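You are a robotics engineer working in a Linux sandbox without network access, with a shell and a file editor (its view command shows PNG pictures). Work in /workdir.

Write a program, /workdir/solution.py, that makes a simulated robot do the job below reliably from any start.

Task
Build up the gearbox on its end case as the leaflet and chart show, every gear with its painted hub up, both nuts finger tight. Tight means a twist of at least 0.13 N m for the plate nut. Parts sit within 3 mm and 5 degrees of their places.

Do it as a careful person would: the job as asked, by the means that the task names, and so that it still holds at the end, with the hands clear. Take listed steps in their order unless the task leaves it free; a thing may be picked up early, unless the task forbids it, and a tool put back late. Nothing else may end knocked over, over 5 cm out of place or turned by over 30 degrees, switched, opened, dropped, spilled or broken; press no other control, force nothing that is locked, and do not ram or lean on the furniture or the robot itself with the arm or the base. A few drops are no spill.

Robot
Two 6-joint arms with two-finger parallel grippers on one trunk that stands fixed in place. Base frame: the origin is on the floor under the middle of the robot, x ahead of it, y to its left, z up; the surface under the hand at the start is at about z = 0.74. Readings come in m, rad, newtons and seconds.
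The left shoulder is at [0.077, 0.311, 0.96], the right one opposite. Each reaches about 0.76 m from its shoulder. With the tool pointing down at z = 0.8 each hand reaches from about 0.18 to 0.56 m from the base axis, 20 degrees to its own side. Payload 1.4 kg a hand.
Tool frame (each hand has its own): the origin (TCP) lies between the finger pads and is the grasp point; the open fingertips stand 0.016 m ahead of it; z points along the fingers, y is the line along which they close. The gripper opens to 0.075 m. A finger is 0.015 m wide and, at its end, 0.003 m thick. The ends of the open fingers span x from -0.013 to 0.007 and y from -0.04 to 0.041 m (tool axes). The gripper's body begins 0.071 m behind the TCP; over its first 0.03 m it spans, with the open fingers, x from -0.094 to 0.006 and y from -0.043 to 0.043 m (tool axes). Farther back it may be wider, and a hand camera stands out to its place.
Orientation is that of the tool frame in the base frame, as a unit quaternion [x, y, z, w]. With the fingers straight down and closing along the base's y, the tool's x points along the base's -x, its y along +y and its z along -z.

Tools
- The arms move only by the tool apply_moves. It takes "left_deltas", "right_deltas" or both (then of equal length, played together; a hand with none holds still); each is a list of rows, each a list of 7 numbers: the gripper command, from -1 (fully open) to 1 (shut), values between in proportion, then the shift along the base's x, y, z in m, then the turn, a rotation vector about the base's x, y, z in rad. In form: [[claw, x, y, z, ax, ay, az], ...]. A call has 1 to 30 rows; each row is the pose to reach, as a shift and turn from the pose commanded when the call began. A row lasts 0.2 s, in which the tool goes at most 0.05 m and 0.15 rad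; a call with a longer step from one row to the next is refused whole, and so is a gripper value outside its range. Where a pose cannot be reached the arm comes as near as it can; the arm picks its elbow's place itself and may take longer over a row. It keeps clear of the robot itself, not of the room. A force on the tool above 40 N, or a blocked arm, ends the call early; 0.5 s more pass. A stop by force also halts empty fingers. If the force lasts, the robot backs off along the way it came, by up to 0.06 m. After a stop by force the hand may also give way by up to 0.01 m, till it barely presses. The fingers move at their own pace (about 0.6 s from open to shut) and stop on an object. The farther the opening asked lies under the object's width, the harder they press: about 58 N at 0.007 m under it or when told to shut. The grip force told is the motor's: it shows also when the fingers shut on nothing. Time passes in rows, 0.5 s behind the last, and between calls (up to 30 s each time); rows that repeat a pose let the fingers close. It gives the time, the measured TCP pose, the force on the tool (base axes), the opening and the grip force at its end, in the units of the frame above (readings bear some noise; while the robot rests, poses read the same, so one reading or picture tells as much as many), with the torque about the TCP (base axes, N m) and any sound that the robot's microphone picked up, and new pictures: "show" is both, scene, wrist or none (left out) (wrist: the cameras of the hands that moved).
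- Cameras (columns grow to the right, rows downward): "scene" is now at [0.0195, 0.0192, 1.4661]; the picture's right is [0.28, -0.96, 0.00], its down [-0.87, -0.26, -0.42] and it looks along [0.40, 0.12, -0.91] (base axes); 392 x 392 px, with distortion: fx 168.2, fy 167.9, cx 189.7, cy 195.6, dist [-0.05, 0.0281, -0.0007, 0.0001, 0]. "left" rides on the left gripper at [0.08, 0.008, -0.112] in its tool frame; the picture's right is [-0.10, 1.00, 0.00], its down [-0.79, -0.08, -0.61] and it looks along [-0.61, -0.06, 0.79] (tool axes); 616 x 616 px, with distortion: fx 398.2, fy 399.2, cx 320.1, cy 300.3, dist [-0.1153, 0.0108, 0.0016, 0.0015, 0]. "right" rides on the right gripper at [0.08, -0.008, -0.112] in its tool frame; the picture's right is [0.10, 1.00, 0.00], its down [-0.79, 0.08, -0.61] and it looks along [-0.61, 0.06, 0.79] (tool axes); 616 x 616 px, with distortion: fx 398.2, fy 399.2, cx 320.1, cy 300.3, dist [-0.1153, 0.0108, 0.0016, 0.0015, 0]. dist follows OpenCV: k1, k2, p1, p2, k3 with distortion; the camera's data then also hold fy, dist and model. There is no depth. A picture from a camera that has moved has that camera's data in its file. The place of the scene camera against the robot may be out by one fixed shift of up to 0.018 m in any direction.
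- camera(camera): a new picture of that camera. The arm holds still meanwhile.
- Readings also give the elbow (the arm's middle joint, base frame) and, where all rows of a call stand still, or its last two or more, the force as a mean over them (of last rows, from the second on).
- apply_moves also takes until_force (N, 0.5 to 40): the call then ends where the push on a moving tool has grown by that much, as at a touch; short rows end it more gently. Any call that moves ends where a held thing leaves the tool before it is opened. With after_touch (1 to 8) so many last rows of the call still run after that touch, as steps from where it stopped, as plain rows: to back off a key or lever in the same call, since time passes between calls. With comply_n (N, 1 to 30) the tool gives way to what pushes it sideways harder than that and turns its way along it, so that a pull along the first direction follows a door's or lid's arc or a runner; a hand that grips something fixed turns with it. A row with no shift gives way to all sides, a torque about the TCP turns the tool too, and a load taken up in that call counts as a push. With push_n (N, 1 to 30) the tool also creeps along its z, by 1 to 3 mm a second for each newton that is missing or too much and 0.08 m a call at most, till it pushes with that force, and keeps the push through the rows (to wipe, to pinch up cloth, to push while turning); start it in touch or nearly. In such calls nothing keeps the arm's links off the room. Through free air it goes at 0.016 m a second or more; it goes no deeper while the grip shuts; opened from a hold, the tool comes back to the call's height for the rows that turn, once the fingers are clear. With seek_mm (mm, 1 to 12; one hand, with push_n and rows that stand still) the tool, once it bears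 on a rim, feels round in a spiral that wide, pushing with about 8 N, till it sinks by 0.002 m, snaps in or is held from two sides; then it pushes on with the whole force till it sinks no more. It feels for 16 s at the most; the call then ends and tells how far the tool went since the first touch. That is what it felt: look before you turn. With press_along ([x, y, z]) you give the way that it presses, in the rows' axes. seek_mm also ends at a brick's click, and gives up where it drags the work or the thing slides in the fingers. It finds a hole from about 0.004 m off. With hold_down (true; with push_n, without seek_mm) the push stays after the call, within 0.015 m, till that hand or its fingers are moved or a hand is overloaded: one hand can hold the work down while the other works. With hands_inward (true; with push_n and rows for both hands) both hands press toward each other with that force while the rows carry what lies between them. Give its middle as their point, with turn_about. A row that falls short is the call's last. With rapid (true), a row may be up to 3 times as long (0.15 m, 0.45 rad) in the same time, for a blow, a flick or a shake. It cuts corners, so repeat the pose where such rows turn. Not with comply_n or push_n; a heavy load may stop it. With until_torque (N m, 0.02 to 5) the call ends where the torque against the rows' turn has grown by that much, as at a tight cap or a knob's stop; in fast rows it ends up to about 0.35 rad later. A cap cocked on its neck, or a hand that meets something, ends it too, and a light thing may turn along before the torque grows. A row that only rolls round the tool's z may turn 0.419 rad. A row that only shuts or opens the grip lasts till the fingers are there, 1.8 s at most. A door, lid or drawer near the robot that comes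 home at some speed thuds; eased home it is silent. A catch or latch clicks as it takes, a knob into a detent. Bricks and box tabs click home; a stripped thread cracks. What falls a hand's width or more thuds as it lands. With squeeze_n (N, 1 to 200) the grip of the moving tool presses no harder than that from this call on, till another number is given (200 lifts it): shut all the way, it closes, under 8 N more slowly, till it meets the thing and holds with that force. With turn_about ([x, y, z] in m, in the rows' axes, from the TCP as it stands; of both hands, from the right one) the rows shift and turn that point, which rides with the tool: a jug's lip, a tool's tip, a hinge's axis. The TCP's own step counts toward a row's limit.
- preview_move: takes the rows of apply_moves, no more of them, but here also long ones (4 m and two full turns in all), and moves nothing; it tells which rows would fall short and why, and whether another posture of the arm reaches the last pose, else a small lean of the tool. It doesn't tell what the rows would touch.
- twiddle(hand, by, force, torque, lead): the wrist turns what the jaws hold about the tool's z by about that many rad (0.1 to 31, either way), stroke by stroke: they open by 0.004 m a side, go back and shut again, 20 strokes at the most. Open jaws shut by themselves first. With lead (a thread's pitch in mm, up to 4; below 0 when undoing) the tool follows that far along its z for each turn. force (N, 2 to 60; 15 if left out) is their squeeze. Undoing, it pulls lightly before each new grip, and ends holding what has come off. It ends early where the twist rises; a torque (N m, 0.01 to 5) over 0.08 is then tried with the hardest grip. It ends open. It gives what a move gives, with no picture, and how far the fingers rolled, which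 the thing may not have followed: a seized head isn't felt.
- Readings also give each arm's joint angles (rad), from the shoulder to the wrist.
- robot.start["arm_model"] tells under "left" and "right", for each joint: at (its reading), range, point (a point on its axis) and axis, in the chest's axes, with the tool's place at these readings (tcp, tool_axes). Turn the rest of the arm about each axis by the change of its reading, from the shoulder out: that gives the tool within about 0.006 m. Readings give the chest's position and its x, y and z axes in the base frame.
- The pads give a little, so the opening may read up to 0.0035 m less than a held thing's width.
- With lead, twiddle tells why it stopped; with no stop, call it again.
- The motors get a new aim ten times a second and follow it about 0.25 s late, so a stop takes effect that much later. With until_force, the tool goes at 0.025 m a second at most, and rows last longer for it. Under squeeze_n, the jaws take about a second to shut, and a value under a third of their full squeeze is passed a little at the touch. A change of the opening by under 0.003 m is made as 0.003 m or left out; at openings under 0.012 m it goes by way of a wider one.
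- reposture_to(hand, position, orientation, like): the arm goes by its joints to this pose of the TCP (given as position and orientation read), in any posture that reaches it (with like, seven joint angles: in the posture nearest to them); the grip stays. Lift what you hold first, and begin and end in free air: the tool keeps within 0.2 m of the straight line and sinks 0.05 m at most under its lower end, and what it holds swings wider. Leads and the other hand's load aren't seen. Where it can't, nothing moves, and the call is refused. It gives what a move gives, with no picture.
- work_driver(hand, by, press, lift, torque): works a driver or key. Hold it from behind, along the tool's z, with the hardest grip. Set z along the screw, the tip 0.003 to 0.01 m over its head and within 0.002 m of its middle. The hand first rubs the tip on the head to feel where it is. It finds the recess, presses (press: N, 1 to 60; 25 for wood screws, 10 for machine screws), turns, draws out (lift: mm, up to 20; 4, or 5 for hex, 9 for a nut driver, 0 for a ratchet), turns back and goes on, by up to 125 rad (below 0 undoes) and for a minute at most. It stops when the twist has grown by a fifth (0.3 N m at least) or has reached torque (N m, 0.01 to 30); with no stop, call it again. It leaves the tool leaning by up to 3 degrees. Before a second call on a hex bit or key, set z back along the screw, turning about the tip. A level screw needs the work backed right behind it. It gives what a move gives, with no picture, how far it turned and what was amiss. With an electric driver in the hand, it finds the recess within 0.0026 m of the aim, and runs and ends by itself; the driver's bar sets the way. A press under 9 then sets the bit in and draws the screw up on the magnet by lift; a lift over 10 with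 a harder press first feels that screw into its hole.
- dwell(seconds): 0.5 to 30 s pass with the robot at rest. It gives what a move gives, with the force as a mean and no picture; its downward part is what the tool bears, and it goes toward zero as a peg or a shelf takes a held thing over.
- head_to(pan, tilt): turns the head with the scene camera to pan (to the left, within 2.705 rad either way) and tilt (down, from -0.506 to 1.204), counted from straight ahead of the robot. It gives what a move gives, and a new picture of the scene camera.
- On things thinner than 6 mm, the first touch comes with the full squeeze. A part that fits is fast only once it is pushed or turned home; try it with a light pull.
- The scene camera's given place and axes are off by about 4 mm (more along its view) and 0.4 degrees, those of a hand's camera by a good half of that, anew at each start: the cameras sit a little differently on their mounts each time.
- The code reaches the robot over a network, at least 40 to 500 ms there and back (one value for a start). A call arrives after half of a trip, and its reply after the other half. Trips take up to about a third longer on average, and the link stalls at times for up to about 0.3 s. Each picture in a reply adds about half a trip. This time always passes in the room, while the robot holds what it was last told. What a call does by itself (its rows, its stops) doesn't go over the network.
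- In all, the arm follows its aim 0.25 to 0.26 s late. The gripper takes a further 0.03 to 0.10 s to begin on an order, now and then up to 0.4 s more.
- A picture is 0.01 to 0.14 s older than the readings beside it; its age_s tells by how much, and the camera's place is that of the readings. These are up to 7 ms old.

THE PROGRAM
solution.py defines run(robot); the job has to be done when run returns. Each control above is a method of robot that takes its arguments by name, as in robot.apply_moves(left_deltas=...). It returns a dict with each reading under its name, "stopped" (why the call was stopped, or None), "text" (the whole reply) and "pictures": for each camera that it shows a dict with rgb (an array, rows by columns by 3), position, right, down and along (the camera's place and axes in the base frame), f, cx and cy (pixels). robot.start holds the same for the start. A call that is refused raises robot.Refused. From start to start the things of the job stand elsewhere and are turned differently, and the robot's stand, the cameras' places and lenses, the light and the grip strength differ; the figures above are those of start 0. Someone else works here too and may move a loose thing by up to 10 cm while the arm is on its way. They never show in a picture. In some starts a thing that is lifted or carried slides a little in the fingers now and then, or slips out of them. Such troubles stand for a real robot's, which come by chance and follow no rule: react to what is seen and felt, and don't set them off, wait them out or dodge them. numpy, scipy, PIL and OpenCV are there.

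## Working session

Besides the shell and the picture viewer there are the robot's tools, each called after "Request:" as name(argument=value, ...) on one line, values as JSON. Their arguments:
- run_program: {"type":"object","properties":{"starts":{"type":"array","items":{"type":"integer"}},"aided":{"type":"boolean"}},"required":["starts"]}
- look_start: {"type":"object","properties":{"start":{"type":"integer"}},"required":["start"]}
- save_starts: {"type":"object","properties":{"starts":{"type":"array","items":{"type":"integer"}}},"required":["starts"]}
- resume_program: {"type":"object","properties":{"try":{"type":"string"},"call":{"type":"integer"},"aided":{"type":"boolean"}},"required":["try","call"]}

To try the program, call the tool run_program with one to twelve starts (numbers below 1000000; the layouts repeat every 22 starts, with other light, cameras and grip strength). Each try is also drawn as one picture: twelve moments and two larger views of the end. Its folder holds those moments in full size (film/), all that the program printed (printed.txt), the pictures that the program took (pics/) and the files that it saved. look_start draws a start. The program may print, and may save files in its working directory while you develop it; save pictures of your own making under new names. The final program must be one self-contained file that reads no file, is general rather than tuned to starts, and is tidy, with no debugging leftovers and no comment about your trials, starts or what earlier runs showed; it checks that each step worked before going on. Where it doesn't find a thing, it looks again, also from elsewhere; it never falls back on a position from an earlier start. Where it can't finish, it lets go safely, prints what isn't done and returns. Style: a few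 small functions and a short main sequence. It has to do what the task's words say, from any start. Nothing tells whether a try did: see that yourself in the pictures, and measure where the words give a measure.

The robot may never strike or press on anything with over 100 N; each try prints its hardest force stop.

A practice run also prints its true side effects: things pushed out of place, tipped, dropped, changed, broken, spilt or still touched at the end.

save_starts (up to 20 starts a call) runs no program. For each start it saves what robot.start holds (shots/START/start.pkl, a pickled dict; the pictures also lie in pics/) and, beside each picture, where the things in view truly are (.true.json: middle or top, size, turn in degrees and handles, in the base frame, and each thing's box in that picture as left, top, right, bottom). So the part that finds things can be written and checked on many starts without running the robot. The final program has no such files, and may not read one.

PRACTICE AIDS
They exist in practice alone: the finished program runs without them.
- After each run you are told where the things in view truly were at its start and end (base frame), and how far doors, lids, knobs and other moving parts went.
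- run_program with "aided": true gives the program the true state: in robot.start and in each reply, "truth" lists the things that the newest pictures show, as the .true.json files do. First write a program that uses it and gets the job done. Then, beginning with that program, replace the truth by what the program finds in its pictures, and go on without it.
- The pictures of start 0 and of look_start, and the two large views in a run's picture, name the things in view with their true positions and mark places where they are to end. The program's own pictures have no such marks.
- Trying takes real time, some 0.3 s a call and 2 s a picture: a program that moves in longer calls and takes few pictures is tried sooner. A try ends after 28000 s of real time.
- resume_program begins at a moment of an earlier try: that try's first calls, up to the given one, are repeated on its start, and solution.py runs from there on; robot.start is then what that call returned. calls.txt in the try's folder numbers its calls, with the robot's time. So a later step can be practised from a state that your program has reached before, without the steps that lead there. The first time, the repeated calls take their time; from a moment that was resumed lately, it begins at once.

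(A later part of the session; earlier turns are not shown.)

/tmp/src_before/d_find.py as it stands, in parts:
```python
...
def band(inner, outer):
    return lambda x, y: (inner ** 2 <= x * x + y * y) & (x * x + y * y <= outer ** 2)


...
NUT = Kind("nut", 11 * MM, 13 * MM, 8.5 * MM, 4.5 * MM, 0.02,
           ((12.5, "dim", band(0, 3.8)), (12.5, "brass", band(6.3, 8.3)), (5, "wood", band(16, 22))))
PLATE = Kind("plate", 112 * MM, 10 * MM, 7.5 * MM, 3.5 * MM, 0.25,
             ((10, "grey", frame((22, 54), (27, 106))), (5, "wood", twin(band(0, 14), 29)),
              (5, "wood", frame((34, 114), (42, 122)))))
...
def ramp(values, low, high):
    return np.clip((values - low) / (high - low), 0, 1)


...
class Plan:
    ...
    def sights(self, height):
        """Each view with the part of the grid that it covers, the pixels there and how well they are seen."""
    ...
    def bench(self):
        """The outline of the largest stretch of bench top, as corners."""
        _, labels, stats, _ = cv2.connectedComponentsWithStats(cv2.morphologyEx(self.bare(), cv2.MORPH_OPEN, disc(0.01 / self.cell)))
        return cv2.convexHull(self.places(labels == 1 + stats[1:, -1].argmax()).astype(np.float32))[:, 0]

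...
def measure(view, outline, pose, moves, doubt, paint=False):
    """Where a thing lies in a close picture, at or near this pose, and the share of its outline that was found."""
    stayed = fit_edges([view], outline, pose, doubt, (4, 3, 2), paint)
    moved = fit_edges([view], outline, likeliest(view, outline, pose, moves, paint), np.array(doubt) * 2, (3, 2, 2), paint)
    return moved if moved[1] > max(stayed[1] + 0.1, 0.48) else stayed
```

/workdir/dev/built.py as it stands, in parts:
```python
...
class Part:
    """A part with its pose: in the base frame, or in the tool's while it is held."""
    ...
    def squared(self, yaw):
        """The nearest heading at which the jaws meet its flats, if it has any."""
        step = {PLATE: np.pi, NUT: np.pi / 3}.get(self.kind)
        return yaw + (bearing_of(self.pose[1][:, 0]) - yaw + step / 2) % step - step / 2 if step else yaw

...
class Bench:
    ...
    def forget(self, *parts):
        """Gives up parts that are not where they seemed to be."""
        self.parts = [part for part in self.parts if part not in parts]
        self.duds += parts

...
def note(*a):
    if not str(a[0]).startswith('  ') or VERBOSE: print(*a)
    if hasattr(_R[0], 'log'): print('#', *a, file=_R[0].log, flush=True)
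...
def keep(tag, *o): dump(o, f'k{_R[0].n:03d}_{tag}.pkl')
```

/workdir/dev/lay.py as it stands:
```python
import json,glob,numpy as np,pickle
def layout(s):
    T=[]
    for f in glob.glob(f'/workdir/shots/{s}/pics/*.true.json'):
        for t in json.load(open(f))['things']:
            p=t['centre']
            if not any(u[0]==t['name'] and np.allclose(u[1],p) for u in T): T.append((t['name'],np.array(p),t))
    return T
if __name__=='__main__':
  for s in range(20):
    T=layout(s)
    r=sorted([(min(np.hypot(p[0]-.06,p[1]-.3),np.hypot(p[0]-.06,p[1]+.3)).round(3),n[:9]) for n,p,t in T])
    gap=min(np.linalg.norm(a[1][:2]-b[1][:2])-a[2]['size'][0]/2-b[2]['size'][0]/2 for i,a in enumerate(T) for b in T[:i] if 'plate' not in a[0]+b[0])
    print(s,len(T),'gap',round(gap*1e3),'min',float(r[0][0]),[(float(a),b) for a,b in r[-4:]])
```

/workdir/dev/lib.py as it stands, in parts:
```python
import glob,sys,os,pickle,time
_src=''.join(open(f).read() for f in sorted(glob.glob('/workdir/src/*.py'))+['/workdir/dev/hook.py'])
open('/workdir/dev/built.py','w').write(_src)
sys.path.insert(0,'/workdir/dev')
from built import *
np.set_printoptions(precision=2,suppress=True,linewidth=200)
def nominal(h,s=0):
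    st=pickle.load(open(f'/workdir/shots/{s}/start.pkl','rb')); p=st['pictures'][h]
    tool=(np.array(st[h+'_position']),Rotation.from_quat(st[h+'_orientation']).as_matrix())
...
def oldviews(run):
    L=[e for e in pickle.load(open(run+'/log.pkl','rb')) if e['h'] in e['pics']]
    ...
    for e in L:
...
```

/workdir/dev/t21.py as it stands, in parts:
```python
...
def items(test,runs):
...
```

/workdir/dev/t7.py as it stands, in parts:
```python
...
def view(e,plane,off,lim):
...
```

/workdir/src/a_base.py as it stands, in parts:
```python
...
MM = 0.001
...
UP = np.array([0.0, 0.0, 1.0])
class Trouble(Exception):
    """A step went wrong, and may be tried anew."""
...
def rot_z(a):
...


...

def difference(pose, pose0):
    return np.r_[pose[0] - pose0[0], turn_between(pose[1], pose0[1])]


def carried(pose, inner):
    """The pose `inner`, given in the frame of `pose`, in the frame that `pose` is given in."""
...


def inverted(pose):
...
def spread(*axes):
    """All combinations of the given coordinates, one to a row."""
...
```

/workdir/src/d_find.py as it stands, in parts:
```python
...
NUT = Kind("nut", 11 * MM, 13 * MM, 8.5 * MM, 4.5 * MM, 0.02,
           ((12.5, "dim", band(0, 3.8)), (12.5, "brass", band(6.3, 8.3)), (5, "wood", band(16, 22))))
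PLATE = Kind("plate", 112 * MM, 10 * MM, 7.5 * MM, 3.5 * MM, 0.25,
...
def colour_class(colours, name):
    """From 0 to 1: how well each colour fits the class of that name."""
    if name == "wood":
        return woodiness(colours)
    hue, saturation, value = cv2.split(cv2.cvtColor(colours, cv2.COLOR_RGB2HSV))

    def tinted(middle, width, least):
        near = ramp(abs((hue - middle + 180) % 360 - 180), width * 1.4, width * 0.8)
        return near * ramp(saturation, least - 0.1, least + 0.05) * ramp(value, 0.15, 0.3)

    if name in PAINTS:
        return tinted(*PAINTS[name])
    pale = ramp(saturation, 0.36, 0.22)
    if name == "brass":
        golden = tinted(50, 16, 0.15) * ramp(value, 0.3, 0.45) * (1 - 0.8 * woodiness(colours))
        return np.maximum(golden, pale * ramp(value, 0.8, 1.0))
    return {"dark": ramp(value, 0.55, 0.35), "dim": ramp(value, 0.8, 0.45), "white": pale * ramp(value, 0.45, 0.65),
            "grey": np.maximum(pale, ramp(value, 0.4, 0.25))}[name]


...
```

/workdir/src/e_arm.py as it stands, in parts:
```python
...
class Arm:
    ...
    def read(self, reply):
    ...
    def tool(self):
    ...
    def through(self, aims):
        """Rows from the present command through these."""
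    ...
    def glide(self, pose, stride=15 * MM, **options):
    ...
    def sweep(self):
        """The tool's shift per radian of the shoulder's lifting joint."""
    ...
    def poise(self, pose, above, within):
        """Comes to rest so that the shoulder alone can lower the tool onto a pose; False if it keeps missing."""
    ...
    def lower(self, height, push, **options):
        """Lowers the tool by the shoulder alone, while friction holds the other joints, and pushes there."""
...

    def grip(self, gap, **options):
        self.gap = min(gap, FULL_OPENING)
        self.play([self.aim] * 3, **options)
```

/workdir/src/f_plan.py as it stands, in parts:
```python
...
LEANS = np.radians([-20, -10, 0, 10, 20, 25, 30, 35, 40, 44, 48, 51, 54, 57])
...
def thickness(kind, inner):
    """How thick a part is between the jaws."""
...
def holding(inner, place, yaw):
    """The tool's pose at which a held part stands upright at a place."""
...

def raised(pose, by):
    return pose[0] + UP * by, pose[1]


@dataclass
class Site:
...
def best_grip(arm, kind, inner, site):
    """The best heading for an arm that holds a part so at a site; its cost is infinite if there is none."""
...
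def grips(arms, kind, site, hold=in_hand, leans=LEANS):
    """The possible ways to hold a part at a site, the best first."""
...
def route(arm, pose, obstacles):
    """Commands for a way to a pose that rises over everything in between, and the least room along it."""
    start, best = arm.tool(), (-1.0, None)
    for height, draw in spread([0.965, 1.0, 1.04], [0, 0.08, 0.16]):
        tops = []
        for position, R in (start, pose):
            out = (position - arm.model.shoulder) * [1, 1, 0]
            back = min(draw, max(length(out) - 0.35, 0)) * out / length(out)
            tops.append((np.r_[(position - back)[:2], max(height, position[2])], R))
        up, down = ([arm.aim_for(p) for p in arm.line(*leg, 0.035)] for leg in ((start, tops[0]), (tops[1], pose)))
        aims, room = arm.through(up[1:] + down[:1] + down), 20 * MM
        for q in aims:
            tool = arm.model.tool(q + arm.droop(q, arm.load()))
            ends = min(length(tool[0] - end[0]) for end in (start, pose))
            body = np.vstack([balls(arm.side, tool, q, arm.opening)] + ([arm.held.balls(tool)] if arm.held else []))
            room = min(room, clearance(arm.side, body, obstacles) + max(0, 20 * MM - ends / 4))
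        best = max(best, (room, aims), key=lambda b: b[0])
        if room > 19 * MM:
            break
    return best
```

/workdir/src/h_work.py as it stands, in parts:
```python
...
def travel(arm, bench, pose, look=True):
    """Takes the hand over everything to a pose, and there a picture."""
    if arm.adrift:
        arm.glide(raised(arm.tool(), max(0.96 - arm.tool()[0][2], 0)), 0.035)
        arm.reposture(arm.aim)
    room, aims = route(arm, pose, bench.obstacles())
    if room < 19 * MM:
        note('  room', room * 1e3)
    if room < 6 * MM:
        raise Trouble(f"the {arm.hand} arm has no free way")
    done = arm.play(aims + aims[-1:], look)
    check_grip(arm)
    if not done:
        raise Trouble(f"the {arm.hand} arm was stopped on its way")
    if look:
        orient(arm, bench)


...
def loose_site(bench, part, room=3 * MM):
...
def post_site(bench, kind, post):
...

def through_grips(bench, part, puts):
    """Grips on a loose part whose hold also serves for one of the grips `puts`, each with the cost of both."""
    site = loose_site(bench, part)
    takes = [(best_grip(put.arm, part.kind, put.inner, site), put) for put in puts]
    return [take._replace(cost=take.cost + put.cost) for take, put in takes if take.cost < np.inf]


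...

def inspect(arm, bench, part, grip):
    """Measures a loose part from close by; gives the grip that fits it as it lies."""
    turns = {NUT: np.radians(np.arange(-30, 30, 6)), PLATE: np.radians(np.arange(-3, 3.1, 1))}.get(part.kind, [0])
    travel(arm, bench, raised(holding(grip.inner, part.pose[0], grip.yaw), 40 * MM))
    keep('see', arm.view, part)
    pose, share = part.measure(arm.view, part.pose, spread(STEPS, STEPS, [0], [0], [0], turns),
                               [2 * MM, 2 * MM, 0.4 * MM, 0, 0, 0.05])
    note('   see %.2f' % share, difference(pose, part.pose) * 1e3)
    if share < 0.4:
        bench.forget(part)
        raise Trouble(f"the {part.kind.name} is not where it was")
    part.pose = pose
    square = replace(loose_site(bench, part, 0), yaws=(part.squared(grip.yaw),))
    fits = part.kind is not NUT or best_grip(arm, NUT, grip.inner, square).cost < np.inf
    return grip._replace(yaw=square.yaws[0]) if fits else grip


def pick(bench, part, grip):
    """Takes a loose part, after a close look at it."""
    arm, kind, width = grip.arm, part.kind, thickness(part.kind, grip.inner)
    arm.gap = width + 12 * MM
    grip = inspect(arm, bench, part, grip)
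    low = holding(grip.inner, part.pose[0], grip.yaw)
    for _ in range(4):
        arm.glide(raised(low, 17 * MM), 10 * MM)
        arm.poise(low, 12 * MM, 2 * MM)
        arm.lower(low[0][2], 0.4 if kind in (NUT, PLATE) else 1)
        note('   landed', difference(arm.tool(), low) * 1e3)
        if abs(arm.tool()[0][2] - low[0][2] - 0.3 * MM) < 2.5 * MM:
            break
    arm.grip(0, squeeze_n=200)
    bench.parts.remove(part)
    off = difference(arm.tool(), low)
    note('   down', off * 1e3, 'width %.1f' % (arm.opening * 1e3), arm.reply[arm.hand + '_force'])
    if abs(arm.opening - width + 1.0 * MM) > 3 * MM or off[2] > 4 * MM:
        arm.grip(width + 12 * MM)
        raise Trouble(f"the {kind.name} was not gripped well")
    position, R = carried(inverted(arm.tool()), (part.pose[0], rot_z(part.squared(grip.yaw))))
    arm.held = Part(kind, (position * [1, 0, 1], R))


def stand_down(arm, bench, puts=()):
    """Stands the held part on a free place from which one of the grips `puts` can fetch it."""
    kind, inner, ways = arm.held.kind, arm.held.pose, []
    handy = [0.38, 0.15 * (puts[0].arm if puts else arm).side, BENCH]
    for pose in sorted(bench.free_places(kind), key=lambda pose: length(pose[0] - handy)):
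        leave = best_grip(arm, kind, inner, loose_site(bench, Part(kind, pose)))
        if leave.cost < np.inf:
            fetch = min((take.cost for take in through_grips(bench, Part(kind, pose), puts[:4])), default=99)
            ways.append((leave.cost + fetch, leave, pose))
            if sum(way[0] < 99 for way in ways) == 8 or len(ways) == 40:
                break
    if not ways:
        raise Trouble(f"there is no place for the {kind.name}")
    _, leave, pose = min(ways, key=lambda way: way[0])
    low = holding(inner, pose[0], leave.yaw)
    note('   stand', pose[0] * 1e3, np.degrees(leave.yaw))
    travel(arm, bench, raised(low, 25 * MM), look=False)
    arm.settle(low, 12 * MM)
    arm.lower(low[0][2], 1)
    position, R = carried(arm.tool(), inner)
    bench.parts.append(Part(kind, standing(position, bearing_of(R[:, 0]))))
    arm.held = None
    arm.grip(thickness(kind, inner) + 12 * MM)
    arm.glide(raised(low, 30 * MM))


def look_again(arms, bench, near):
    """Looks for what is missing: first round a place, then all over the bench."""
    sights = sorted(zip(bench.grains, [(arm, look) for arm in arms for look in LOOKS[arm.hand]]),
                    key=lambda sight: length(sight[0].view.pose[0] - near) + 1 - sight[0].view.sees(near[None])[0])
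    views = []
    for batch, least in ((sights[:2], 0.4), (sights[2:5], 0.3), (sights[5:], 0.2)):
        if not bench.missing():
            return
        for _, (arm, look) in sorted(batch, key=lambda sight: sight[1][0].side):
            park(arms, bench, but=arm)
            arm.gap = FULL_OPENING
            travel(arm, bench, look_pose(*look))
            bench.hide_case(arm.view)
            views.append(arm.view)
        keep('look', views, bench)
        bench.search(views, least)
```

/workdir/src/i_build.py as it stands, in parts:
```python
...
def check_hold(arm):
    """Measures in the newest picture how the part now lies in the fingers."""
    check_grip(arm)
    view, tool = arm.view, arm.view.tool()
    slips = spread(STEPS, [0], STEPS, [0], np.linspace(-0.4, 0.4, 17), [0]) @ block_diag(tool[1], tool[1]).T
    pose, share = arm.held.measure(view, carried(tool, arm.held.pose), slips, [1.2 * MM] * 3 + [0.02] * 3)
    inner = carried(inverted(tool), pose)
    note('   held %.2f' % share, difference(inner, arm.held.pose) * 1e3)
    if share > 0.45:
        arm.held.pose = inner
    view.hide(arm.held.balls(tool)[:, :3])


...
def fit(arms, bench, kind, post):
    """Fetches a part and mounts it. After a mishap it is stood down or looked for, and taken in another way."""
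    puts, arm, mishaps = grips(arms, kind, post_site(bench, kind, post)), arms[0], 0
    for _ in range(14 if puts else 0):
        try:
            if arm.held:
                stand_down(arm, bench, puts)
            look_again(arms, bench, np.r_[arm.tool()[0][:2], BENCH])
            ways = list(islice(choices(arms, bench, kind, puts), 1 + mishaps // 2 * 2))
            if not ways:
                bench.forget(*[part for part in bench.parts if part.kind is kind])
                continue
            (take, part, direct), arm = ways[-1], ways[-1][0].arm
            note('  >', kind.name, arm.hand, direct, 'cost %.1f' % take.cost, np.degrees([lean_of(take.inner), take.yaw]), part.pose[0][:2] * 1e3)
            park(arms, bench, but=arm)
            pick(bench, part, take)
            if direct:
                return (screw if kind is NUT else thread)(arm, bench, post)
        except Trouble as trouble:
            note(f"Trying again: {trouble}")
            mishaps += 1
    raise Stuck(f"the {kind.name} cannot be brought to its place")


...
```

```bash
cd /workdir && grep -n "stroke\|tight\|torque'" runs/032_start7/log.txt | cut -c1-260 | grep -v "None \[\]" | tail -70; cat dev/t35.py
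```

```text
901:#    stroke 155.0 width 16.3 [ 1.2  0.4  1.1 -7.3 -8.9 -0.3]
906:#    stroke 154.5 width 16.3 [  1.1   0.4   1.1  -4.6 -10.7  -3.2]
911:#    stroke 154.0 width 16.3 [  1.2   1.5  -1.   -4.3 -10.5   1.9]
916:#    stroke 153.5 width 16.3 [  1.5   0.5   0.8  -5.4 -12.3  -0.3]
917:528 1584.5 apply_moves {'right_deltas': 18, 'show': 'none', 'until_torque': 0.12} stopped in row 18 (right hand): the torque grew by the amount asked; the commanded pose is now the measured one ['stopped in row 18 (right hand): the torque grew by the amoun
924:#    stroke 153.0 width 17.3 [ 0.5  2.5 -1.4 -8.  -8.8  4.9]
925:535 1605.2 apply_moves {'right_deltas': 18, 'show': 'none', 'until_torque': 0.12} stopped in row 5 (right hand): the torque grew by the amount asked; the commanded pose is now the measured one ['stopped in row 5 (right hand): the torque grew by the amount 
932:#    stroke 152.5 width 18.0 [ 1.   1.4 -0.6 -5.1 -7.9  0.7]
933:542 1627.2 apply_moves {'right_deltas': 18, 'show': 'none', 'until_torque': 0.12} stopped in row 6 (right hand): the torque grew by the amount asked; the commanded pose is now the measured one ['stopped in row 6 (right hand): the torque grew by the amount 
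935:544 1634.9 apply_moves {'right_deltas': 29, 'show': 'none', 'until_torque': 0.3} stopped in row 29 (right hand): the held thing left the tool; the commanded pose is now the measured one ['stopped in row 29 (right hand): the held thing left the tool; the co
940:#    stroke 152.0 width 18.0 [  0.5   2.4  -0.2  -6.  -11.9   2.1]
941:549 1648.0 apply_moves {'right_deltas': 18, 'show': 'none', 'until_torque': 0.12} stopped in row 6 (right hand): the torque grew by the amount asked; the commanded pose is now the measured one ['stopped in row 6 (right hand): the torque grew by the amount 
948:#    stroke 151.5 width 18.0 [ 1.   1.7  0.2 -2.7 -9.6  2.7]
949:556 1669.0 apply_moves {'right_deltas': 18, 'show': 'none', 'until_torque': 0.12} stopped in row 6 (right hand): the torque grew by the amount asked; the commanded pose is now the measured one ['stopped in row 6 (right hand): the torque grew by the amount 
951:558 1676.8 apply_moves {'right_deltas': 29, 'show': 'none', 'until_torque': 0.3} stopped in row 28 (right hand): the held thing left the tool; the commanded pose is now the measured one ['stopped in row 28 (right hand): the held thing left the tool; the co
956:#    stroke 151.0 width 18.0 [ 1.2  1.5  0.  -4.6 -8.8  0.7]
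957:563 1689.8 apply_moves {'right_deltas': 18, 'show': 'none', 'until_torque': 0.12} stopped in row 7 (right hand): the torque grew by the amount asked; the commanded pose is now the measured one ['stopped in row 7 (right hand): the torque grew by the amount 
959:565 1697.9 apply_moves {'right_deltas': 29, 'show': 'none', 'until_torque': 0.3} stopped in row 27 (right hand): the held thing left the tool; the commanded pose is now the measured one ['stopped in row 27 (right hand): the held thing left the tool; the co
964:#    stroke 150.5 width 18.2 [ 1.1  1.5 -1.7 -3.9 -8.9 -0.4]
965:570 1711.3 apply_moves {'right_deltas': 18, 'show': 'none', 'until_torque': 0.12} stopped in row 7 (right hand): the torque grew by the amount asked; the commanded pose is now the measured one ['stopped in row 7 (right hand): the torque grew by the amount 
967:572 1718.9 apply_moves {'right_deltas': 29, 'show': 'none', 'until_torque': 0.3} stopped in row 27 (right hand): the held thing left the tool; the commanded pose is now the measured one ['stopped in row 27 (right hand): the held thing left the tool; the co
972:#    stroke 150.0 width 18.2 [ 0.8  2.6  0.1 -7.  -8.5  0.4]
973:577 1731.6 apply_moves {'right_deltas': 18, 'show': 'none', 'until_torque': 0.12} stopped in row 7 (right hand): the torque grew by the amount asked; the commanded pose is now the measured one ['stopped in row 7 (right hand): the torque grew by the amount 
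980:#    stroke 149.5 width 18.2 [ 0.5  2.8 -0.1 -5.7 -8.   4.5]
981:584 1752.5 apply_moves {'right_deltas': 18, 'show': 'none', 'until_torque': 0.12} stopped in row 7 (right hand): the torque grew by the amount asked; the commanded pose is now the measured one ['stopped in row 7 (right hand): the torque grew by the amount 
988:#    stroke 149.0 width 18.5 [ 1.5  0.8 -1.3 -4.8 -9.7  0.5]
989:591 1773.4 apply_moves {'right_deltas': 18, 'show': 'none', 'until_torque': 0.12} stopped in row 7 (right hand): the torque grew by the amount asked; the commanded pose is now the measured one ['stopped in row 7 (right hand): the torque grew by the amount 
991:593 1780.7 apply_moves {'right_deltas': 29, 'show': 'none', 'until_torque': 0.3} stopped in row 26 (right hand): the held thing left the tool; the commanded pose is now the measured one ['stopped in row 26 (right hand): the held thing left the tool; the co
996:#    stroke 148.5 width 18.5 [  1.3   1.2  -0.3  -3.  -16.6   1. ]
997:598 1793.7 apply_moves {'right_deltas': 18, 'show': 'none', 'until_torque': 0.12} stopped in row 7 (right hand): the torque grew by the amount asked; the commanded pose is now the measured one ['stopped in row 7 (right hand): the torque grew by the amount 
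999:600 1800.9 apply_moves {'right_deltas': 29, 'show': 'none', 'until_torque': 0.3} stopped in row 25 (right hand): the held thing left the tool; the commanded pose is now the measured one ['stopped in row 25 (right hand): the held thing left the tool; the co
1004:#    stroke 148.0 width 18.5 [  1.1   1.5  -0.   -4.3 -10.5   1.9]
1005:605 1813.8 apply_moves {'right_deltas': 18, 'show': 'none', 'until_torque': 0.12} stopped in row 7 (right hand): the torque grew by the amount asked; the commanded pose is now the measured one ['stopped in row 7 (right hand): the torque grew by the amount
1007:607 1821.7 apply_moves {'right_deltas': 29, 'show': 'none', 'until_torque': 0.3} stopped in row 26 (right hand): the held thing left the tool; the commanded pose is now the measured one ['stopped in row 26 (right hand): the held thing left the tool; the c
1012:#    stroke 147.5 width 18.5 [ 1.5 -0.6 -0.  -2.7 -9.7 -1.3]
1013:612 1835.0 apply_moves {'right_deltas': 18, 'show': 'none', 'until_torque': 0.12} stopped in row 7 (right hand): the torque grew by the amount asked; the commanded pose is now the measured one ['stopped in row 7 (right hand): the torque grew by the amount
1015:614 1843.3 apply_moves {'right_deltas': 29, 'show': 'none', 'until_torque': 0.3} stopped in row 29 (right hand): the held thing left the tool; the commanded pose is now the measured one ['stopped in row 29 (right hand): the held thing left the tool; the c
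1020:#    stroke 147.0 width 18.5 [  1.1   1.5  -0.5  -4.3 -10.5   1.9]
1021:619 1856.6 apply_moves {'right_deltas': 18, 'show': 'none', 'until_torque': 0.12} stopped in row 7 (right hand): the torque grew by the amount asked; the commanded pose is now the measured one ['stopped in row 7 (right hand): the torque grew by the amount
1028:#    stroke 146.5 width 18.5 [ 0.7  1.6 -0.6 -2.1 -9.7  1.6]
1029:626 1877.8 apply_moves {'right_deltas': 18, 'show': 'none', 'until_torque': 0.12} stopped in row 7 (right hand): the torque grew by the amount asked; the commanded pose is now the measured one ['stopped in row 7 (right hand): the torque grew by the amount
1036:#    stroke 146.0 width 18.5 [  0.7   2.3   0.8  -8.4 -10.2   0.1]
1037:633 1898.8 apply_moves {'right_deltas': 18, 'show': 'none', 'until_torque': 0.12} stopped in row 7 (right hand): the torque grew by the amount asked; the commanded pose is now the measured one ['stopped in row 7 (right hand): the torque grew by the amount
1044:#    stroke 145.5 width 18.7 [ 1.1  0.6 -1.2 -6.  -4.6 -2.4]
1045:640 1920.4 apply_moves {'right_deltas': 18, 'show': 'none', 'until_torque': 0.12} stopped in row 7 (right hand): the torque grew by the amount asked; the commanded pose is now the measured one ['stopped in row 7 (right hand): the torque grew by the amount
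1052:#    stroke 145.0 width 18.7 [ 1.3  0.7 -1.  -6.9 -7.1  1.7]
1053:647 1941.8 apply_moves {'right_deltas': 18, 'show': 'none', 'until_torque': 0.12} stopped in row 8 (right hand): the torque grew by the amount asked; the commanded pose is now the measured one ['stopped in row 8 (right hand): the torque grew by the amount
1060:#    stroke 144.5 width 18.7 [ 1.   1.8  0.3 -2.5 -7.2 -0.1]
1061:654 1963.3 apply_moves {'right_deltas': 18, 'show': 'none', 'until_torque': 0.12} stopped in row 8 (right hand): the torque grew by the amount asked; the commanded pose is now the measured one ['stopped in row 8 (right hand): the torque grew by the amount
1068:#    stroke 144.0 width 18.7 [  1.4   0.4  -1.1  -5.6 -14.8   2.7]
1069:661 1984.5 apply_moves {'right_deltas': 18, 'show': 'none', 'until_torque': 0.12} stopped in row 8 (right hand): the torque grew by the amount asked; the commanded pose is now the measured one ['stopped in row 8 (right hand): the torque grew by the amount
1076:#    stroke 143.5 width 18.7 [ 1.3  0.4 -1.1 -6.6 -8.8 -1.5]
1077:668 2006.7 apply_moves {'right_deltas': 18, 'show': 'none', 'until_torque': 0.12} stopped in row 8 (right hand): the torque grew by the amount asked; the commanded pose is now the measured one ['stopped in row 8 (right hand): the torque grew by the amount
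1084:#    stroke 143.0 width 18.7 [  1.3   0.7   0.7  -3.8 -11.4   0.5]
1085:675 2028.2 apply_moves {'right_deltas': 18, 'show': 'none', 'until_torque': 0.12} stopped in row 8 (right hand): the torque grew by the amount asked; the commanded pose is now the measured one ['stopped in row 8 (right hand): the torque grew by the amount
1092:#    stroke 142.5 width 18.7 [ 1.4  1.3 -0.4 -8.2 -7.2  1. ]
1093:682 2049.4 apply_moves {'right_deltas': 18, 'show': 'none', 'until_torque': 0.12} stopped in row 8 (right hand): the torque grew by the amount asked; the commanded pose is now the measured one ['stopped in row 8 (right hand): the torque grew by the amount
1100:#    stroke 142.0 width 18.7 [ 1.2  0.9 -1.  -3.4 -9.6  2.6]
1101:689 2070.9 apply_moves {'right_deltas': 18, 'show': 'none', 'until_torque': 0.12} stopped in row 8 (right hand): the torque grew by the amount asked; the commanded pose is now the measured one ['stopped in row 8 (right hand): the torque grew by the amount
1108:#    stroke 141.5 width 18.7 [ 1.   1.2 -0.4 -5.6 -9.  -1.9]
1109:696 2092.2 apply_moves {'right_deltas': 18, 'show': 'none', 'until_torque': 0.12} stopped in row 8 (right hand): the torque grew by the amount asked; the commanded pose is now the measured one ['stopped in row 8 (right hand): the torque grew by the amount
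1116:#    stroke 141.0 width 18.7 [ 1.2  1.5 -1.1 -5.3 -8.8  1.9]
1117:703 2113.6 apply_moves {'right_deltas': 18, 'show': 'none', 'until_torque': 0.12} stopped in row 8 (right hand): the torque grew by the amount asked; the commanded pose is now the measured one ['stopped in row 8 (right hand): the torque grew by the amount
1124:#    stroke 140.5 width 18.7 [ 1.3  0.4 -0.6 -6.6 -8.8 -1.5]
1125:710 2135.9 apply_moves {'right_deltas': 18, 'show': 'none', 'until_torque': 0.12} stopped in row 8 (right hand): the torque grew by the amount asked; the commanded pose is now the measured one ['stopped in row 8 (right hand): the torque grew by the amount
1132:#    stroke 140.0 width 18.7 [  0.8   2.6  -0.8  -7.1 -10.5   4.9]
1133:717 2157.6 apply_moves {'right_deltas': 18, 'show': 'none', 'until_torque': 0.12} stopped in row 8 (right hand): the torque grew by the amount asked; the commanded pose is now the measured one ['stopped in row 8 (right hand): the torque grew by the amount
1140:#    stroke 139.5 width 18.7 [  1.1   0.8  -0.2  -2.9 -10.5   2.6]
1141:724 2179.2 apply_moves {'right_deltas': 18, 'show': 'none', 'until_torque': 0.12} stopped in row 9 (right hand): the torque grew by the amount asked; the commanded pose is now the measured one ['stopped in row 9 (right hand): the torque grew by the amount
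1144:# STUCK the nut does not come tight
import sys,re; sys.path.insert(0,'/workdir/dev')
from lib import *
np.set_printoptions(precision=1)
WIDE=np.arange(-16,16.1,1)*MM
rows=[]
for f in sorted(glob.glob('/workdir/runs/032_start*/k*_see.pkl')):
    v,part=undump(f); n=int(f[-11:-8]); L=open(os.path.dirname(f)+'/log.txt').read().split('\n')
    i=next(k for k,l in enumerate(L) if l.startswith(f'{n} ')); loc=int(L[i+1].split()[2])
    land=next((l for l in L[i+1:i+14] if 'landed' in l or 'Trying' in l),'')
    lz=float(re.sub(r'[\[\]]',' ',land).split()[4]) if 'landed' in land else np.nan
    turns={NUT: np.radians(np.arange(-30, 30, 6)), PLATE: np.radians(np.arange(-3, 3.1, 1))}.get(part.kind, [0])
    p0,s0=part.measure(v,part.pose,spread(STEPS,STEPS,[0],[0],[0],turns),[2*MM,2*MM,.4*MM,0,0,.05])
    flat=spread(WIDE,WIDE,[0],[0],[0],turns); moves=np.r_[flat,flat@block_diag(v.pose[1],np.eye(3)).T]
    t=time.time(); p1,s1=part.measure(v,part.pose,moves,[3*MM,3*MM,1.5*MM,0,0,.05]); t=time.time()-t
    lean=np.degrees(np.arccos(-v.tool()[1][2,2])); d=(p1[0]-p0[0])*1e3
    rows.append((loc,lean,s0,s1,*d,lz))
    if length(d)>1.6 or s1<.6 or abs(s1-s0)>.15: print(f[-21:-8],part.kind.name[:6],'loc',loc,'lean %.0f  %.2f->%.2f'%(lean,s0,s1),d,'landed',lz,'%.1fs'%t)
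R=np.array(rows); ok=~np.isnan(R[:,7])
for name,m in (('loc>=40',R[:,0]>=40),('loc<40',R[:,0]<40)):
    m=m&ok&(abs(R[:,7])<5); print(name,m.sum(),'old landed',R[m,7].mean().round(2),R[m,7].std().round(2),'new',(R[m,7]-R[m,6]).mean().round(2),(R[m,7]-R[m,6]).std().round(2),'dz',R[m,6].mean().round(2),R[m,6].std().round(2))
```

```bash
cd /workdir && cat dev/t33.py | head -40; cat dev/lib.py dev/par.sh dev/t23.py; for r in runs/032_start*; do echo $r; grep -B1 "torque grew" $r/log.txt | grep stroke | head -1; done
```

```text
import sys; sys.path.insert(0,'/workdir/dev')
from lib import *
import built, json
old=built.colour_class
def cc(colours,name):
    if name=='lit': return 1-old(colours,'dark')
    return old(colours,name)
built.colour_class=cc
H,B,W=(12.5,"dim",band(0,3.8)),(12.5,"brass",band(6.3,8.3)),(5,"wood",band(16,22))
D=(12.5,"dark",band(0,3.5)); L=(12.5,'lit',band(6.3,8.3)); W2=(5,'wood',band(14,18))
V={'old':(H,B,W),'ww':(H,B,W,W2),'dark':(D,B,W),'darkww':(D,B,W,W2),'dlw':(D,L,W,W2),'dblw':(D,B,L,W,W2)}
from lay import layout
for a in sys.argv[1:]:
  for r in sorted(glob.glob(f'/workdir/runs/0[12][890]_start{a}')+glob.glob(f'/workdir/runs/032_start{a}'))[-2:]:
    if not os.path.exists(r+'/map.pkl'): continue
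    arms,bench=undump(sorted(glob.glob(r+'/k*_state.pkl'))[0]); views=[g.view for g in bench.grains]
    for v in views: v.white=v.find_white()
    bench.parts=[p for p in bench.parts if p.kind is not NUT]
    fine=Plan(views,*AREA,1.25*MM); out=[]
    res={n:fine.within(bench.outline,bench.taken(),[]).find(replace(NUT,looks=looks),4) for n,looks in V.items()}
    T=np.array([p for _,p,_ in res['dblw'][:2]])
    for n,c in res.items():
        t=[sc for sc,p,_ in c if length(T-p).min()<.01]; fl=[sc for sc,p,_ in c if not length(T-p).min()<.01]
        out.append('%s %.2f/%.2f'%(n,(t+[0,0])[1],fl[0]))
    print(r[-11:],' '.join(out),flush=True)
import glob,sys,os,pickle,time
_src=''.join(open(f).read() for f in sorted(glob.glob('/workdir/src/*.py'))+['/workdir/dev/hook.py'])
open('/workdir/dev/built.py','w').write(_src)
sys.path.insert(0,'/workdir/dev')
from built import *
np.set_printoptions(precision=2,suppress=True,linewidth=200)
def nominal(h,s=0):
    st=pickle.load(open(f'/workdir/shots/{s}/start.pkl','rb')); p=st['pictures'][h]
    tool=(np.array(st[h+'_position']),Rotation.from_quat(st[h+'_orientation']).as_matrix())
    return carried(inverted(tool),(np.array(p['position']),Rotation.from_matrix(np.array([p['right'],p['down'],p['along']]).T).as_matrix()))
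def oldviews(run):
    L=[e for e in pickle.load(open(run+'/log.pkl','rb')) if e['h'] in e['pics']]
    M={h:Model(sd,nominal(h)) for h,sd in(('left',1),('right',-1))}; V=[]
    for e in L:
        h=e['h']; q=np.delete(e['o'][h+'_joint angles'],2)
        v=View(e['pics'][h],M[h],q,np.clip((q-e['qc'])/.008,-1,1),0,e['o'][h+'_gripper_width']); v.truth=e.get('truth'); v.h=h; V.append(v)
    return M,V
#!/bin/bash
cd /workdir; python $1 0 1 2 3 4 5 6 7 8 9 > /tmp/a.txt 2>&1 & sleep 2; python $1 10 11 12 13 14 15 16 17 18 19 > /tmp/b.txt 2>&1; wait; cat /tmp/a.txt /tmp/b.txt
import sys; sys.path.insert(0,'/workdir/dev')
from lib import *
for r in sys.argv[1:]:
    arms,bench=undump(f'/workdir/dev/st/{r}.pkl'); bench.built=[]
    t=time.time(); out=[]
    for kind,post in ORDER:
        puts=grips(arms,kind,post_site(bench,kind,post))
        way=next(choices(arms,bench,kind,puts),None)
        if way and puts:
            take,part,direct=way
            put=best_grip(take.arm,kind,take.inner,post_site(bench,kind,post)) if direct else puts[0]
            l=np.degrees(lean_of(take.inner))
            if take.cost>3.5 or kind is NUT or not direct or len(puts)<3: out.append('%s %s%.0f%s c%.1f put %s%.0f %.1f n%d'%(kind.name[:6],take.arm.hand[0],l,'' if direct else ' RELAY',take.cost,put.arm.hand[0],np.degrees(lean_of(put.inner)),put.cost,len(puts)))
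        else:
            out.append('!!! %s %d'%(kind.name,len(puts))); part=[p for p in bench.parts if p.kind is kind][0]
        bench.parts.remove(part); bench.add(kind,post)
    print(r[-7:],'%.0fs'%(time.time()-t),' | '.join(out),flush=True)
runs/032_start13
runs/032_start14
runs/032_start15
runs/032_start16
#    stroke 153.0 width 16.4 [ 0.3  0.2 -1.5 -6.8  6.5  4.9]
runs/032_start18
#    stroke 153.5 width 16.3 [ 0.5  0.7  0.5 -6.   2.3  0. ]
runs/032_start3
runs/032_start7
#    stroke 153.5 width 16.3 [ 0.3  2.1  1.5 -4.   5.9  5.3]
runs/032_start9
#    stroke 153.0 width 16.2 [ 1.9  2.1 -0.5 -3.9 -2.3  8.4]
```

```bash
cd /workdir && cp -r src src_032 && python - <<'EOF'
import re
def sub(f, a, b):
    s=open(f).read(); assert s.count(a)==1,(f,a,s.count(a)); open(f,'w').write(s.replace(a,b))
# 1 nut finder
sub('src/d_find.py','''((12.5, "dim", band(0, 3.8)), (12.5, "brass", band(6.3, 8.3)), (5, "wood", band(16, 22))))''',
 '''((12.5, "dark", band(0, 3.5)), (12.5, "brass", band(6.3, 8.3)), (12.5, "lit", band(6.3, 8.3)),
            (5, "wood", band(14, 18)), (5, "wood", band(16, 22))))''')
sub('src/d_find.py','''"dim": ramp(value, 0.8, 0.45), ''','''"lit": ramp(value, 0.35, 0.55), ''')
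sub('src/h_work.py','((sights[:2], 0.4), (sights[2:5], 0.3), (sights[5:], 0.2))','((sights[:2], 0.35), (sights[2:5], 0.25), (sights[5:], 0.08))')
# 5 route
sub('src/f_plan.py','''        aims, room = arm.through(up[1:] + down[:1] + down), 20 * MM
        for q in aims:
''','''        aims, room = arm.through(up[1:] + down[:1] + down), 20 * MM
        for q in aims[len(arm.through(up[1:2])) - 1:]:
''')
sub('src/h_work.py','    if room < 6 * MM:\n','    if room < 0:\n')
# 6 landing
sub('src/e_arm.py','''    def grip(self, gap''','''    def land(self, pose, push):
        """Brings the open jaws down round a part: by the shoulder alone, unless that would sweep a finger across it."""
        self.glide(raised(pose, 17 * MM), 10 * MM)
        if abs(self.sweep() @ pose[1][:, 1]) < 0.3 * abs(self.sweep()[2]):
            self.poise(pose, 12 * MM, 2 * MM)
            self.lower(pose[0][2], push)
        else:
            self.glide(pose, 3 * MM, push=push)

    def grip(self, gap''')
sub('src/f_plan.py','''def raised(pose, by):
    return pose[0] + UP * by, pose[1]


''','')
sub('src/a_base.py','''def difference(pose, pose0):''','''def raised(pose, by):
    return pose[0] + UP * by, pose[1]


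def difference(pose, pose0):''')
# 7 inspect, pick
s=open('src/h_work.py').read()
a=s.index('def inspect('); b=s.index('def stand_down(')
s=s[:a]+'''def inspect(arm, bench, part, grip):
    """Measures a loose part from close by; gives the grip that fits it as it lies."""
    turns = {NUT: np.radians(np.arange(-30, 30, 6)), PLATE: np.radians(np.arange(-3, 3.1, 1))}.get(part.kind, [0])
    level = spread(*[np.arange(-16, 17) * MM] * 2, [0], [0], [0], turns)
    try:
        travel(arm, bench, raised(holding(grip.inner, part.pose[0], grip.yaw), 40 * MM))
        keep('see', arm.view, part)
        moves = np.r_[level, level @ block_diag(arm.view.pose[1], np.eye(3)).T]
        pose, share = part.measure(arm.view, part.pose, moves, [3 * MM, 3 * MM, 1.5 * MM, 0, 0, 0.05])
        note('   see %.2f' % share, difference(pose, part.pose) * 1e3)
        if share < 0.3:
            raise Trouble(f"the {part.kind.name} is not where it was")
    except Trouble:
        bench.forget(part)
        raise
    part.pose = pose
    square = replace(loose_site(bench, part, 0), yaws=(part.squared(grip.yaw),))
    fits = part.kind is not NUT or best_grip(arm, NUT, grip.inner, square).cost < np.inf
    return grip._replace(yaw=square.yaws[0]) if fits else grip


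def pick(bench, part, grip):
    """Takes a loose part, after a close look at it; True if the hold is as deep as it was meant to be."""
    arm, kind, width = grip.arm, part.kind, thickness(part.kind, grip.inner)
    arm.gap = width + 12 * MM
    grip = inspect(arm, bench, part, grip)
    low = holding(grip.inner, part.pose[0], grip.yaw)
    for _ in range(4):
        arm.land(low, 0.4 if kind in (NUT, PLATE) else 1)
        note('   landed', difference(arm.tool(), low) * 1e3)
        if abs(arm.tool()[0][2] - low[0][2] - 0.3 * MM) < 2.5 * MM:
            break
    arm.grip(0, squeeze_n=200)
    bench.parts.remove(part)
    high = arm.tool()[0][2] - low[0][2]
    note('   down', difference(arm.tool(), low) * 1e3, 'width %.1f' % (arm.opening * 1e3), arm.reply[arm.hand + '_force'])
    if abs(arm.opening - width + 1.0 * MM) > 3 * MM or high > 9 * MM:
        arm.grip(width + 12 * MM)
        raise Trouble(f"the {kind.name} was not gripped well")
    position, R = carried(inverted(arm.tool()), (part.pose[0], rot_z(part.squared(grip.yaw))))
    arm.held = Part(kind, (position * [1, 0, 1], R))
    return high < 4 * MM


'''+s[b:]
open('src/h_work.py','w').write(s)
# 2 low leans
sub('src/i_build.py','np.linspace(-0.4, 0.4, 17)','np.linspace(-0.35, 0.15, 11)')
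sub('src/i_build.py','''    puts, arm, mishaps = grips(arms, kind, post_site(bench, kind, post)), arms[0], 0
''','''    puts, arm, mishaps = put_grips(arms, bench, kind, post), arms[0], 0
''')
sub('src/i_build.py','''            pick(bench, part, take)
            if direct:
''','''            if pick(bench, part, take) and direct:
''')
sub('src/h_work.py','''def through_grips(''','''def put_grips(arms, bench, kind, post):
    """The ways to hold a part on its post; if possible only those in which the hand's camera sees it well."""
    site = post_site(bench, kind, post)
    return grips(arms, kind, site, leans=LEANS[3:8]) or grips(arms, kind, site)


def through_grips(''')
EOF
sed -i 's/puts=grips(arms,kind,post_site(bench,kind,post))/puts=put_grips(arms,bench,kind,post)/' dev/t23.py
grep -h "held 0" runs/032_start*/log.txt runs/02[0-9]_start*/log.txt | sed 's/[][]/ /g' | awk '$3>0.45{print int($8/25)*25}' | sort -n | uniq -c
```

```text
      1 -225
      1 -200
      1 -150
      2 -125
      4 -100
      3 -75
      4 -50
     16 -25
    265 0
      4 25
      2 50
      1 75
      2 125
      1 150
      1 200
      1 325
      1 350
      1 400
```

```bash
cd /workdir && grep -h "seat 0" runs/032_start*/log.txt | awk '{print substr($3,1,3)}' | sort | uniq -c; for r in runs/032_start{7,9,16,18}; do echo $r; grep -A32 "> plate" $r/log.txt | grep "^#" | cut -c1-130; done
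```

```text
      6 0.1
      4 0.3
      2 0.4
      5 0.5
     10 0.6
      9 0.7
     17 0.8
     42 0.9
runs/032_start7
#   > plate right False cost 1.6 [48. 90.] [589.  -71.5]
#    loc 0 [ 0. -0.  0.  0. -0. -0.]
#    see 0.81 [-2.8  1.7 -0.9  0.  -0.  23.6]
#    poise [-0.2  0.5 14.1] [ -0.9   7.  -11.1   6.9  -5.4   0.6]
#    landed [-1.8  0.3 -2.9 -8.2 14.9 -3.7]
#    poise [ 0.7 -2.1 12.1] [-0.1  4.2 -7.5  3.3 -7.1  2.3]
#    poise [ 0.  -1.3 11.9] [ 0.7  0.6 -3.9 -0.3 -6.7  2.8]
#    landed [-0.9  0.3 -0.6  0.7 15.7 -4.2]
#    down [-0.7  0.5 -0.5  1.9 13.4 -2.6] width 13.9 [-5.3, -0.7, 0.3]
#    stand [400. -50. 740.] 22.500000000000004
#   > plate left True cost 1.3 [20.  22.8] [399.7 -46.6]
#    loc 64 [-1.4 -1.7  0.1 -1.8  1.  -4.9]
#    see 0.86 [ 1.4 -1.7 -0.1 -0.  -0.   1.5]
#    poise [-0.8 -0.2 12.5] [-1.   2.3  0.6  2.1 -2.9  0.1]
#    landed [-3.8 -0.5 -2.3  4.6 12.3 -3.6]
#    poise [ 0.3  0.4 12.2] [-0.2  2.9 -0.5  2.9 -1.8  0.5]
#    landed [-0.3 -1.1  1.1 -5.9  6.   1.4]
#    down [-0.6 -1.1  1.3 -5.9  7.5  1.3] width 13.9 [-2.9, 3.3, 0.6]
#    held 0.74 [-0.3  0.  -0.2  9.  -5.6 -0.8]
#    case 0.59 [ 1.  -0.6  1.1  1.2  0.3 -0.9]
#    poise [-1.4 -0.3  7.7] [ 0.9  4.4 -1.3  1.6  1.6  2.6]
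#    poise [0.  0.3 9.5] [ 1.3  3.2  1.4 -1.   2.6  4. ]
#    on [-1.  -2.3 -1.  -0.4 11.  -2.7] [-4.6, 3.6, -0.8]
#    held 0.73 [-0.1  0.  -0.   2.9 -0.  -1.6]
#    case 0.60 [1.  0.1 0.9 0.4 0.9 0.7]
runs/032_start9
#   > plate right False cost 1.3 [ 47.5 162. ] [635.1 -63.9]
#    loc 0 [ 0.  0.  0.  0. -0.  0.]
#    see 0.10 [ 0.   0.9  0.2  0.  -0.  12.9]
# Trying again: the plate is not where it was
#    loc 403 [ 0.9 -0.8  0.2 -1.1 -2.6 -2. ]
#    loc 325 [-0.7 -0.4 -0.1  0.1  2.8 -0.6]
#    found plate 0.49 [631.7 -76.1]
#   > plate right True cost 3.1 [ 44. -18.] [631.7 -76.1]
#    loc 0 [-0.   0.  -0.  -0.   0.   0.1]
#    see 0.63 [  5.1  10.5   1.4   0.   -0.  -22.7]
#    poise [ 0.2  0.1 10.9] [ 0.7 -0.5  7.8  0.2 -3.5  1. ]
#    landed [ 0.5  1.3  2.4  5.7 -0.8  0.5]
#    down [ 0.5  1.3  2.4  5.7 -0.8  0.5] width 13.7 [-3.2, -2.2, 1.8]
#   room 14.38370263638002
#    held 0.94 [  7.8   1.4   9.6 -10.2 329.3   0.6]
#    held 0.85 [ -0.    0.3   0.2 -13.6   0.7   9. ]
#    case 0.85 [-3.7 -0.  -0.5 -4.8  0.4  2.5]
#    poise [-0.3  0.4  8.6] [-0.8 -0.7  7.2 -1.1 -1.8 -0.9]
#    on [ -1.   -0.1 -11.  -11.3  17.3   0.8] [-3.3, -4.6, -2.5]
#    low [ 1.9  0.6  1.7 -4.6 -3.5  1.6] [1.5, 2.7, 1.9]
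#    seat 0.12 [ 0.4 -0.8 -0.   0.   0.  -0. ]
#   > nut right False cost 0.0 [ 25.  -18.5] [ 484.6 -442.1]
#    loc 83 [-1.2  0.1 -0.8  1.1  4.1 -0.9]
#    see 0.84 [  -0.3    0.2    0.1    0.    -0.  -355.5]
runs/032_start16
#   > plate left True cost 3.2 [-10. 264.] [363.6  18.4]
#    loc 48 [-0.3 -0.9  0.1 -1.8 -0.4 -3.2]
#    see 0.81 [ 0.6  0.1 -0.3 -0.  -0.   3.9]
#    poise [ 0.2  0.7 12.2] [ 1.7  1.1  0.6  2.5 -2.7  2.7]
#    landed [-1.2  0.5 -0.5  4.6  9.2  4.4]
#    down [-0.7  1.6  1.8 13.3  7.2  3.6] width 14.0 [-0.6, 1.8, 0.5]
#    held 0.57 [-2.6 -0.2 -1.2 -3.2  6.4 -5.1]
#    case 0.95 [-1.1 -1.3 -0.7 -0.1 -0.1 -0.7]
#    poise [-0.2 -1.3  9.1] [ 2.4  2.4  0.5  2.6 -2.5  2.6]
#    poise [ 0.1 -0.3  9.3] [ 2.5  2.2  1.4  2.  -1.9  2. ]
#    on [-0.  -1.4 -0.5  1.7 12.1  4.3] [-2.8, 2.6, -0.1]
#    held 0.61 [ 0.1 -0.1  0.  -0.2 -0.9 -1.2]
#    case 1.00 [-0.7 -1.5 -0.6 -0.1 -0.1 -0.6]
#    poise [-0.3  0.6  9.1] [ 3.6  3.1  0.5  1.8 -0.9  2.4]
#    on [-0.2 -0.6 -0.9  4.2 15.6  1.2] [-3.1, 3.7, 0.9]
runs/032_start18
#   > plate right False cost 0.3 [20. 93.] [497.3 -48.1]
#    loc 65 [-2.6 -1.  -1.7 -4.1  9.   0.1]
#    see 0.71 [ 0.5 -0.5  0.1  0.  -0.  -3.2]
#    poise [ 0.9 -0.2 10.9] [ 4.5  1.7  2.9  0.  -4.3  4.9]
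#    landed [-1.5 -0.8 -2.2 -9.7  9.8  1.2]
#    poise [-0.8 -0.9 10.1] [ 4.5  1.4  2.  -0.8 -5.2  5.1]
#    landed [-0.6  0.9  0.1 -0.   3.   0.4]
#    down [-1.   0.2  0.  -3.2  4.7  0. ] width 14.1 [-5.5, -3.1, 1.1]
#    stand [450. -50. 740.] 90.0
#   > plate left True cost 1.2 [ 20.  269.8] [450.3 -49. ]
#    loc 84 [-0.9  0.2 -0.3  1.4  2.6 -0.8]
#    see 0.85 [ 0.3  1.1 -0.6 -0.  -0.   1.7]
#    poise [-1.2  0.1 12.3] [-1.  -0.9  4.6 -1.6 -6.5  3.2]
#    landed [-1.  -0.7  2.7 -4.   2.3  1.8]
#    down [-1.8 -0.5  2.1 -3.6  5.8  1.3] width 13.7 [-1.7, 3.3, 2.2]
#    held 0.69 [0.9 0.  2.7 2.4 1.8 1.4]
#    case 0.64 [-0.1 -0.4  0.6  1.3  0.6 -1.4]
#    poise [-2.  -0.4  9.4] [-1.8 -0.6  4.1 -2.8 -5.2  3.5]
#    poise [-1.1 -0.3  9.2] [-1.9  1.8  0.5 -0.1 -4.7  3. ]
#    on [ -1.3  -0.6 -11.5   3.8  24.7   2. ] [-3.6, 2.2, -3.6]
#    low [-2.9  0.7 -4.3  0.5 16.2  4.9] [6.5, -1.1, -0.5]
#    seat 0.60 [-1.2  1.7  0.   0.   0.   0. ]
#   > nut left True cost 1.2 [ 25.  -48.4] [ 426.6 -112.5]
#    loc 138 [-0.8  0.5 -0.5  3.4  2.4 -1.9]
```

```bash
cd /workdir && for r in runs/032_start{7,16}; do echo $r; awk '/> plate/{p=1} /> nut/{p=0} p' $r/log.txt | grep "^#" | grep -v "poise\|loc" | cut -c1-130; done; grep -h "#    on " runs/032_start*/log.txt | sed 's/[][]/ /g' | awk '{print ($5<-3.5)?"in":"out"}' | sort | uniq -c
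```

```text
runs/032_start7
#   > plate right False cost 1.6 [48. 90.] [589.  -71.5]
#    see 0.81 [-2.8  1.7 -0.9  0.  -0.  23.6]
#    landed [-1.8  0.3 -2.9 -8.2 14.9 -3.7]
#    landed [-0.9  0.3 -0.6  0.7 15.7 -4.2]
#    down [-0.7  0.5 -0.5  1.9 13.4 -2.6] width 13.9 [-5.3, -0.7, 0.3]
#    stand [400. -50. 740.] 22.500000000000004
#   > plate left True cost 1.3 [20.  22.8] [399.7 -46.6]
#    see 0.86 [ 1.4 -1.7 -0.1 -0.  -0.   1.5]
#    landed [-3.8 -0.5 -2.3  4.6 12.3 -3.6]
#    landed [-0.3 -1.1  1.1 -5.9  6.   1.4]
#    down [-0.6 -1.1  1.3 -5.9  7.5  1.3] width 13.9 [-2.9, 3.3, 0.6]
#    held 0.74 [-0.3  0.  -0.2  9.  -5.6 -0.8]
#    case 0.59 [ 1.  -0.6  1.1  1.2  0.3 -0.9]
#    on [-1.  -2.3 -1.  -0.4 11.  -2.7] [-4.6, 3.6, -0.8]
#    held 0.73 [-0.1  0.  -0.   2.9 -0.  -1.6]
#    case 0.60 [1.  0.1 0.9 0.4 0.9 0.7]
#    on [ -1.3  -2.  -12.7   6.2  28.6  -0.3] [-4.9, 1.6, -3.8]
#    low [-2.   0.4 -0.5  3.  11.4  2. ] [4.3, -2.3, 0.7]
#    seat 0.59 [-0.5 -1.2 -0.2 -0.   0.  -0. ]
runs/032_start16
#   > plate left True cost 3.2 [-10. 264.] [363.6  18.4]
#    see 0.81 [ 0.6  0.1 -0.3 -0.  -0.   3.9]
#    landed [-1.2  0.5 -0.5  4.6  9.2  4.4]
#    down [-0.7  1.6  1.8 13.3  7.2  3.6] width 14.0 [-0.6, 1.8, 0.5]
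#    held 0.57 [-2.6 -0.2 -1.2 -3.2  6.4 -5.1]
#    case 0.95 [-1.1 -1.3 -0.7 -0.1 -0.1 -0.7]
#    on [-0.  -1.4 -0.5  1.7 12.1  4.3] [-2.8, 2.6, -0.1]
#    held 0.61 [ 0.1 -0.1  0.  -0.2 -0.9 -1.2]
#    case 1.00 [-0.7 -1.5 -0.6 -0.1 -0.1 -0.6]
#    on [-0.2 -0.6 -0.9  4.2 15.6  1.2] [-3.1, 3.7, 0.9]
#    held 0.60 [-0.  -0.  -0.   2.   0.1  2. ]
#    case 1.00 [-1.2 -1.9 -0.7 -0.2 -0.1 -1.2]
#    on [ 0.6 -0.2 -8.1  3.9 25.3  0.1] [-3.3, 1.3, -2.7]
#    low [-0.2  0.7  0.7  1.2 -2.2  1.5] [4.3, -1.0, 0.6]
#    seat 0.73 [ 0.5  1.8  0.9 -0.  -0.   0. ]
    108 in
     55 out
```

```bash
cd /workdir && python - <<'EOF'
import glob,re,collections
C=collections.defaultdict(list)
for f in sorted(glob.glob('runs/032_start*/log.txt')+glob.glob('runs/02[0-9]_start*/log.txt')):
    name=None;n=0
    for l in open(f):
        if l.startswith('#   >'):
            if n: C[name].append(n)
            name=l.split()[2]+' '+l.split()[3][:4]; name=name if 'gear' in name or 'hub' in name else name.split()[0]; n=0
        if l.startswith('#    on ') or l.startswith('#    pull'): n+=1
    if n: C[name].append(n)
for k,v in C.items(): print(k,sorted(collections.Counter(v).items()))
EOF
```

```text
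yellow gear [(1, 21), (2, 3), (3, 2), (4, 1), (5, 3)]
red gear [(1, 13), (2, 2), (5, 1)]
white gear [(1, 11), (2, 3), (4, 1)]
brass hub [(1, 22), (2, 2)]
sleeve [(1, 26), (2, 9), (3, 2), (4, 2), (5, 2)]
orange gear [(1, 13), (4, 1), (5, 2)]
blue gear [(1, 13), (2, 2)]
green gear [(1, 13), (2, 3)]
bearing [(1, 15), (2, 1)]
plate [(1, 3), (2, 1), (3, 1)]
nut [(1, 5), (2, 2), (3, 1), (4, 1), (6, 1)]
```

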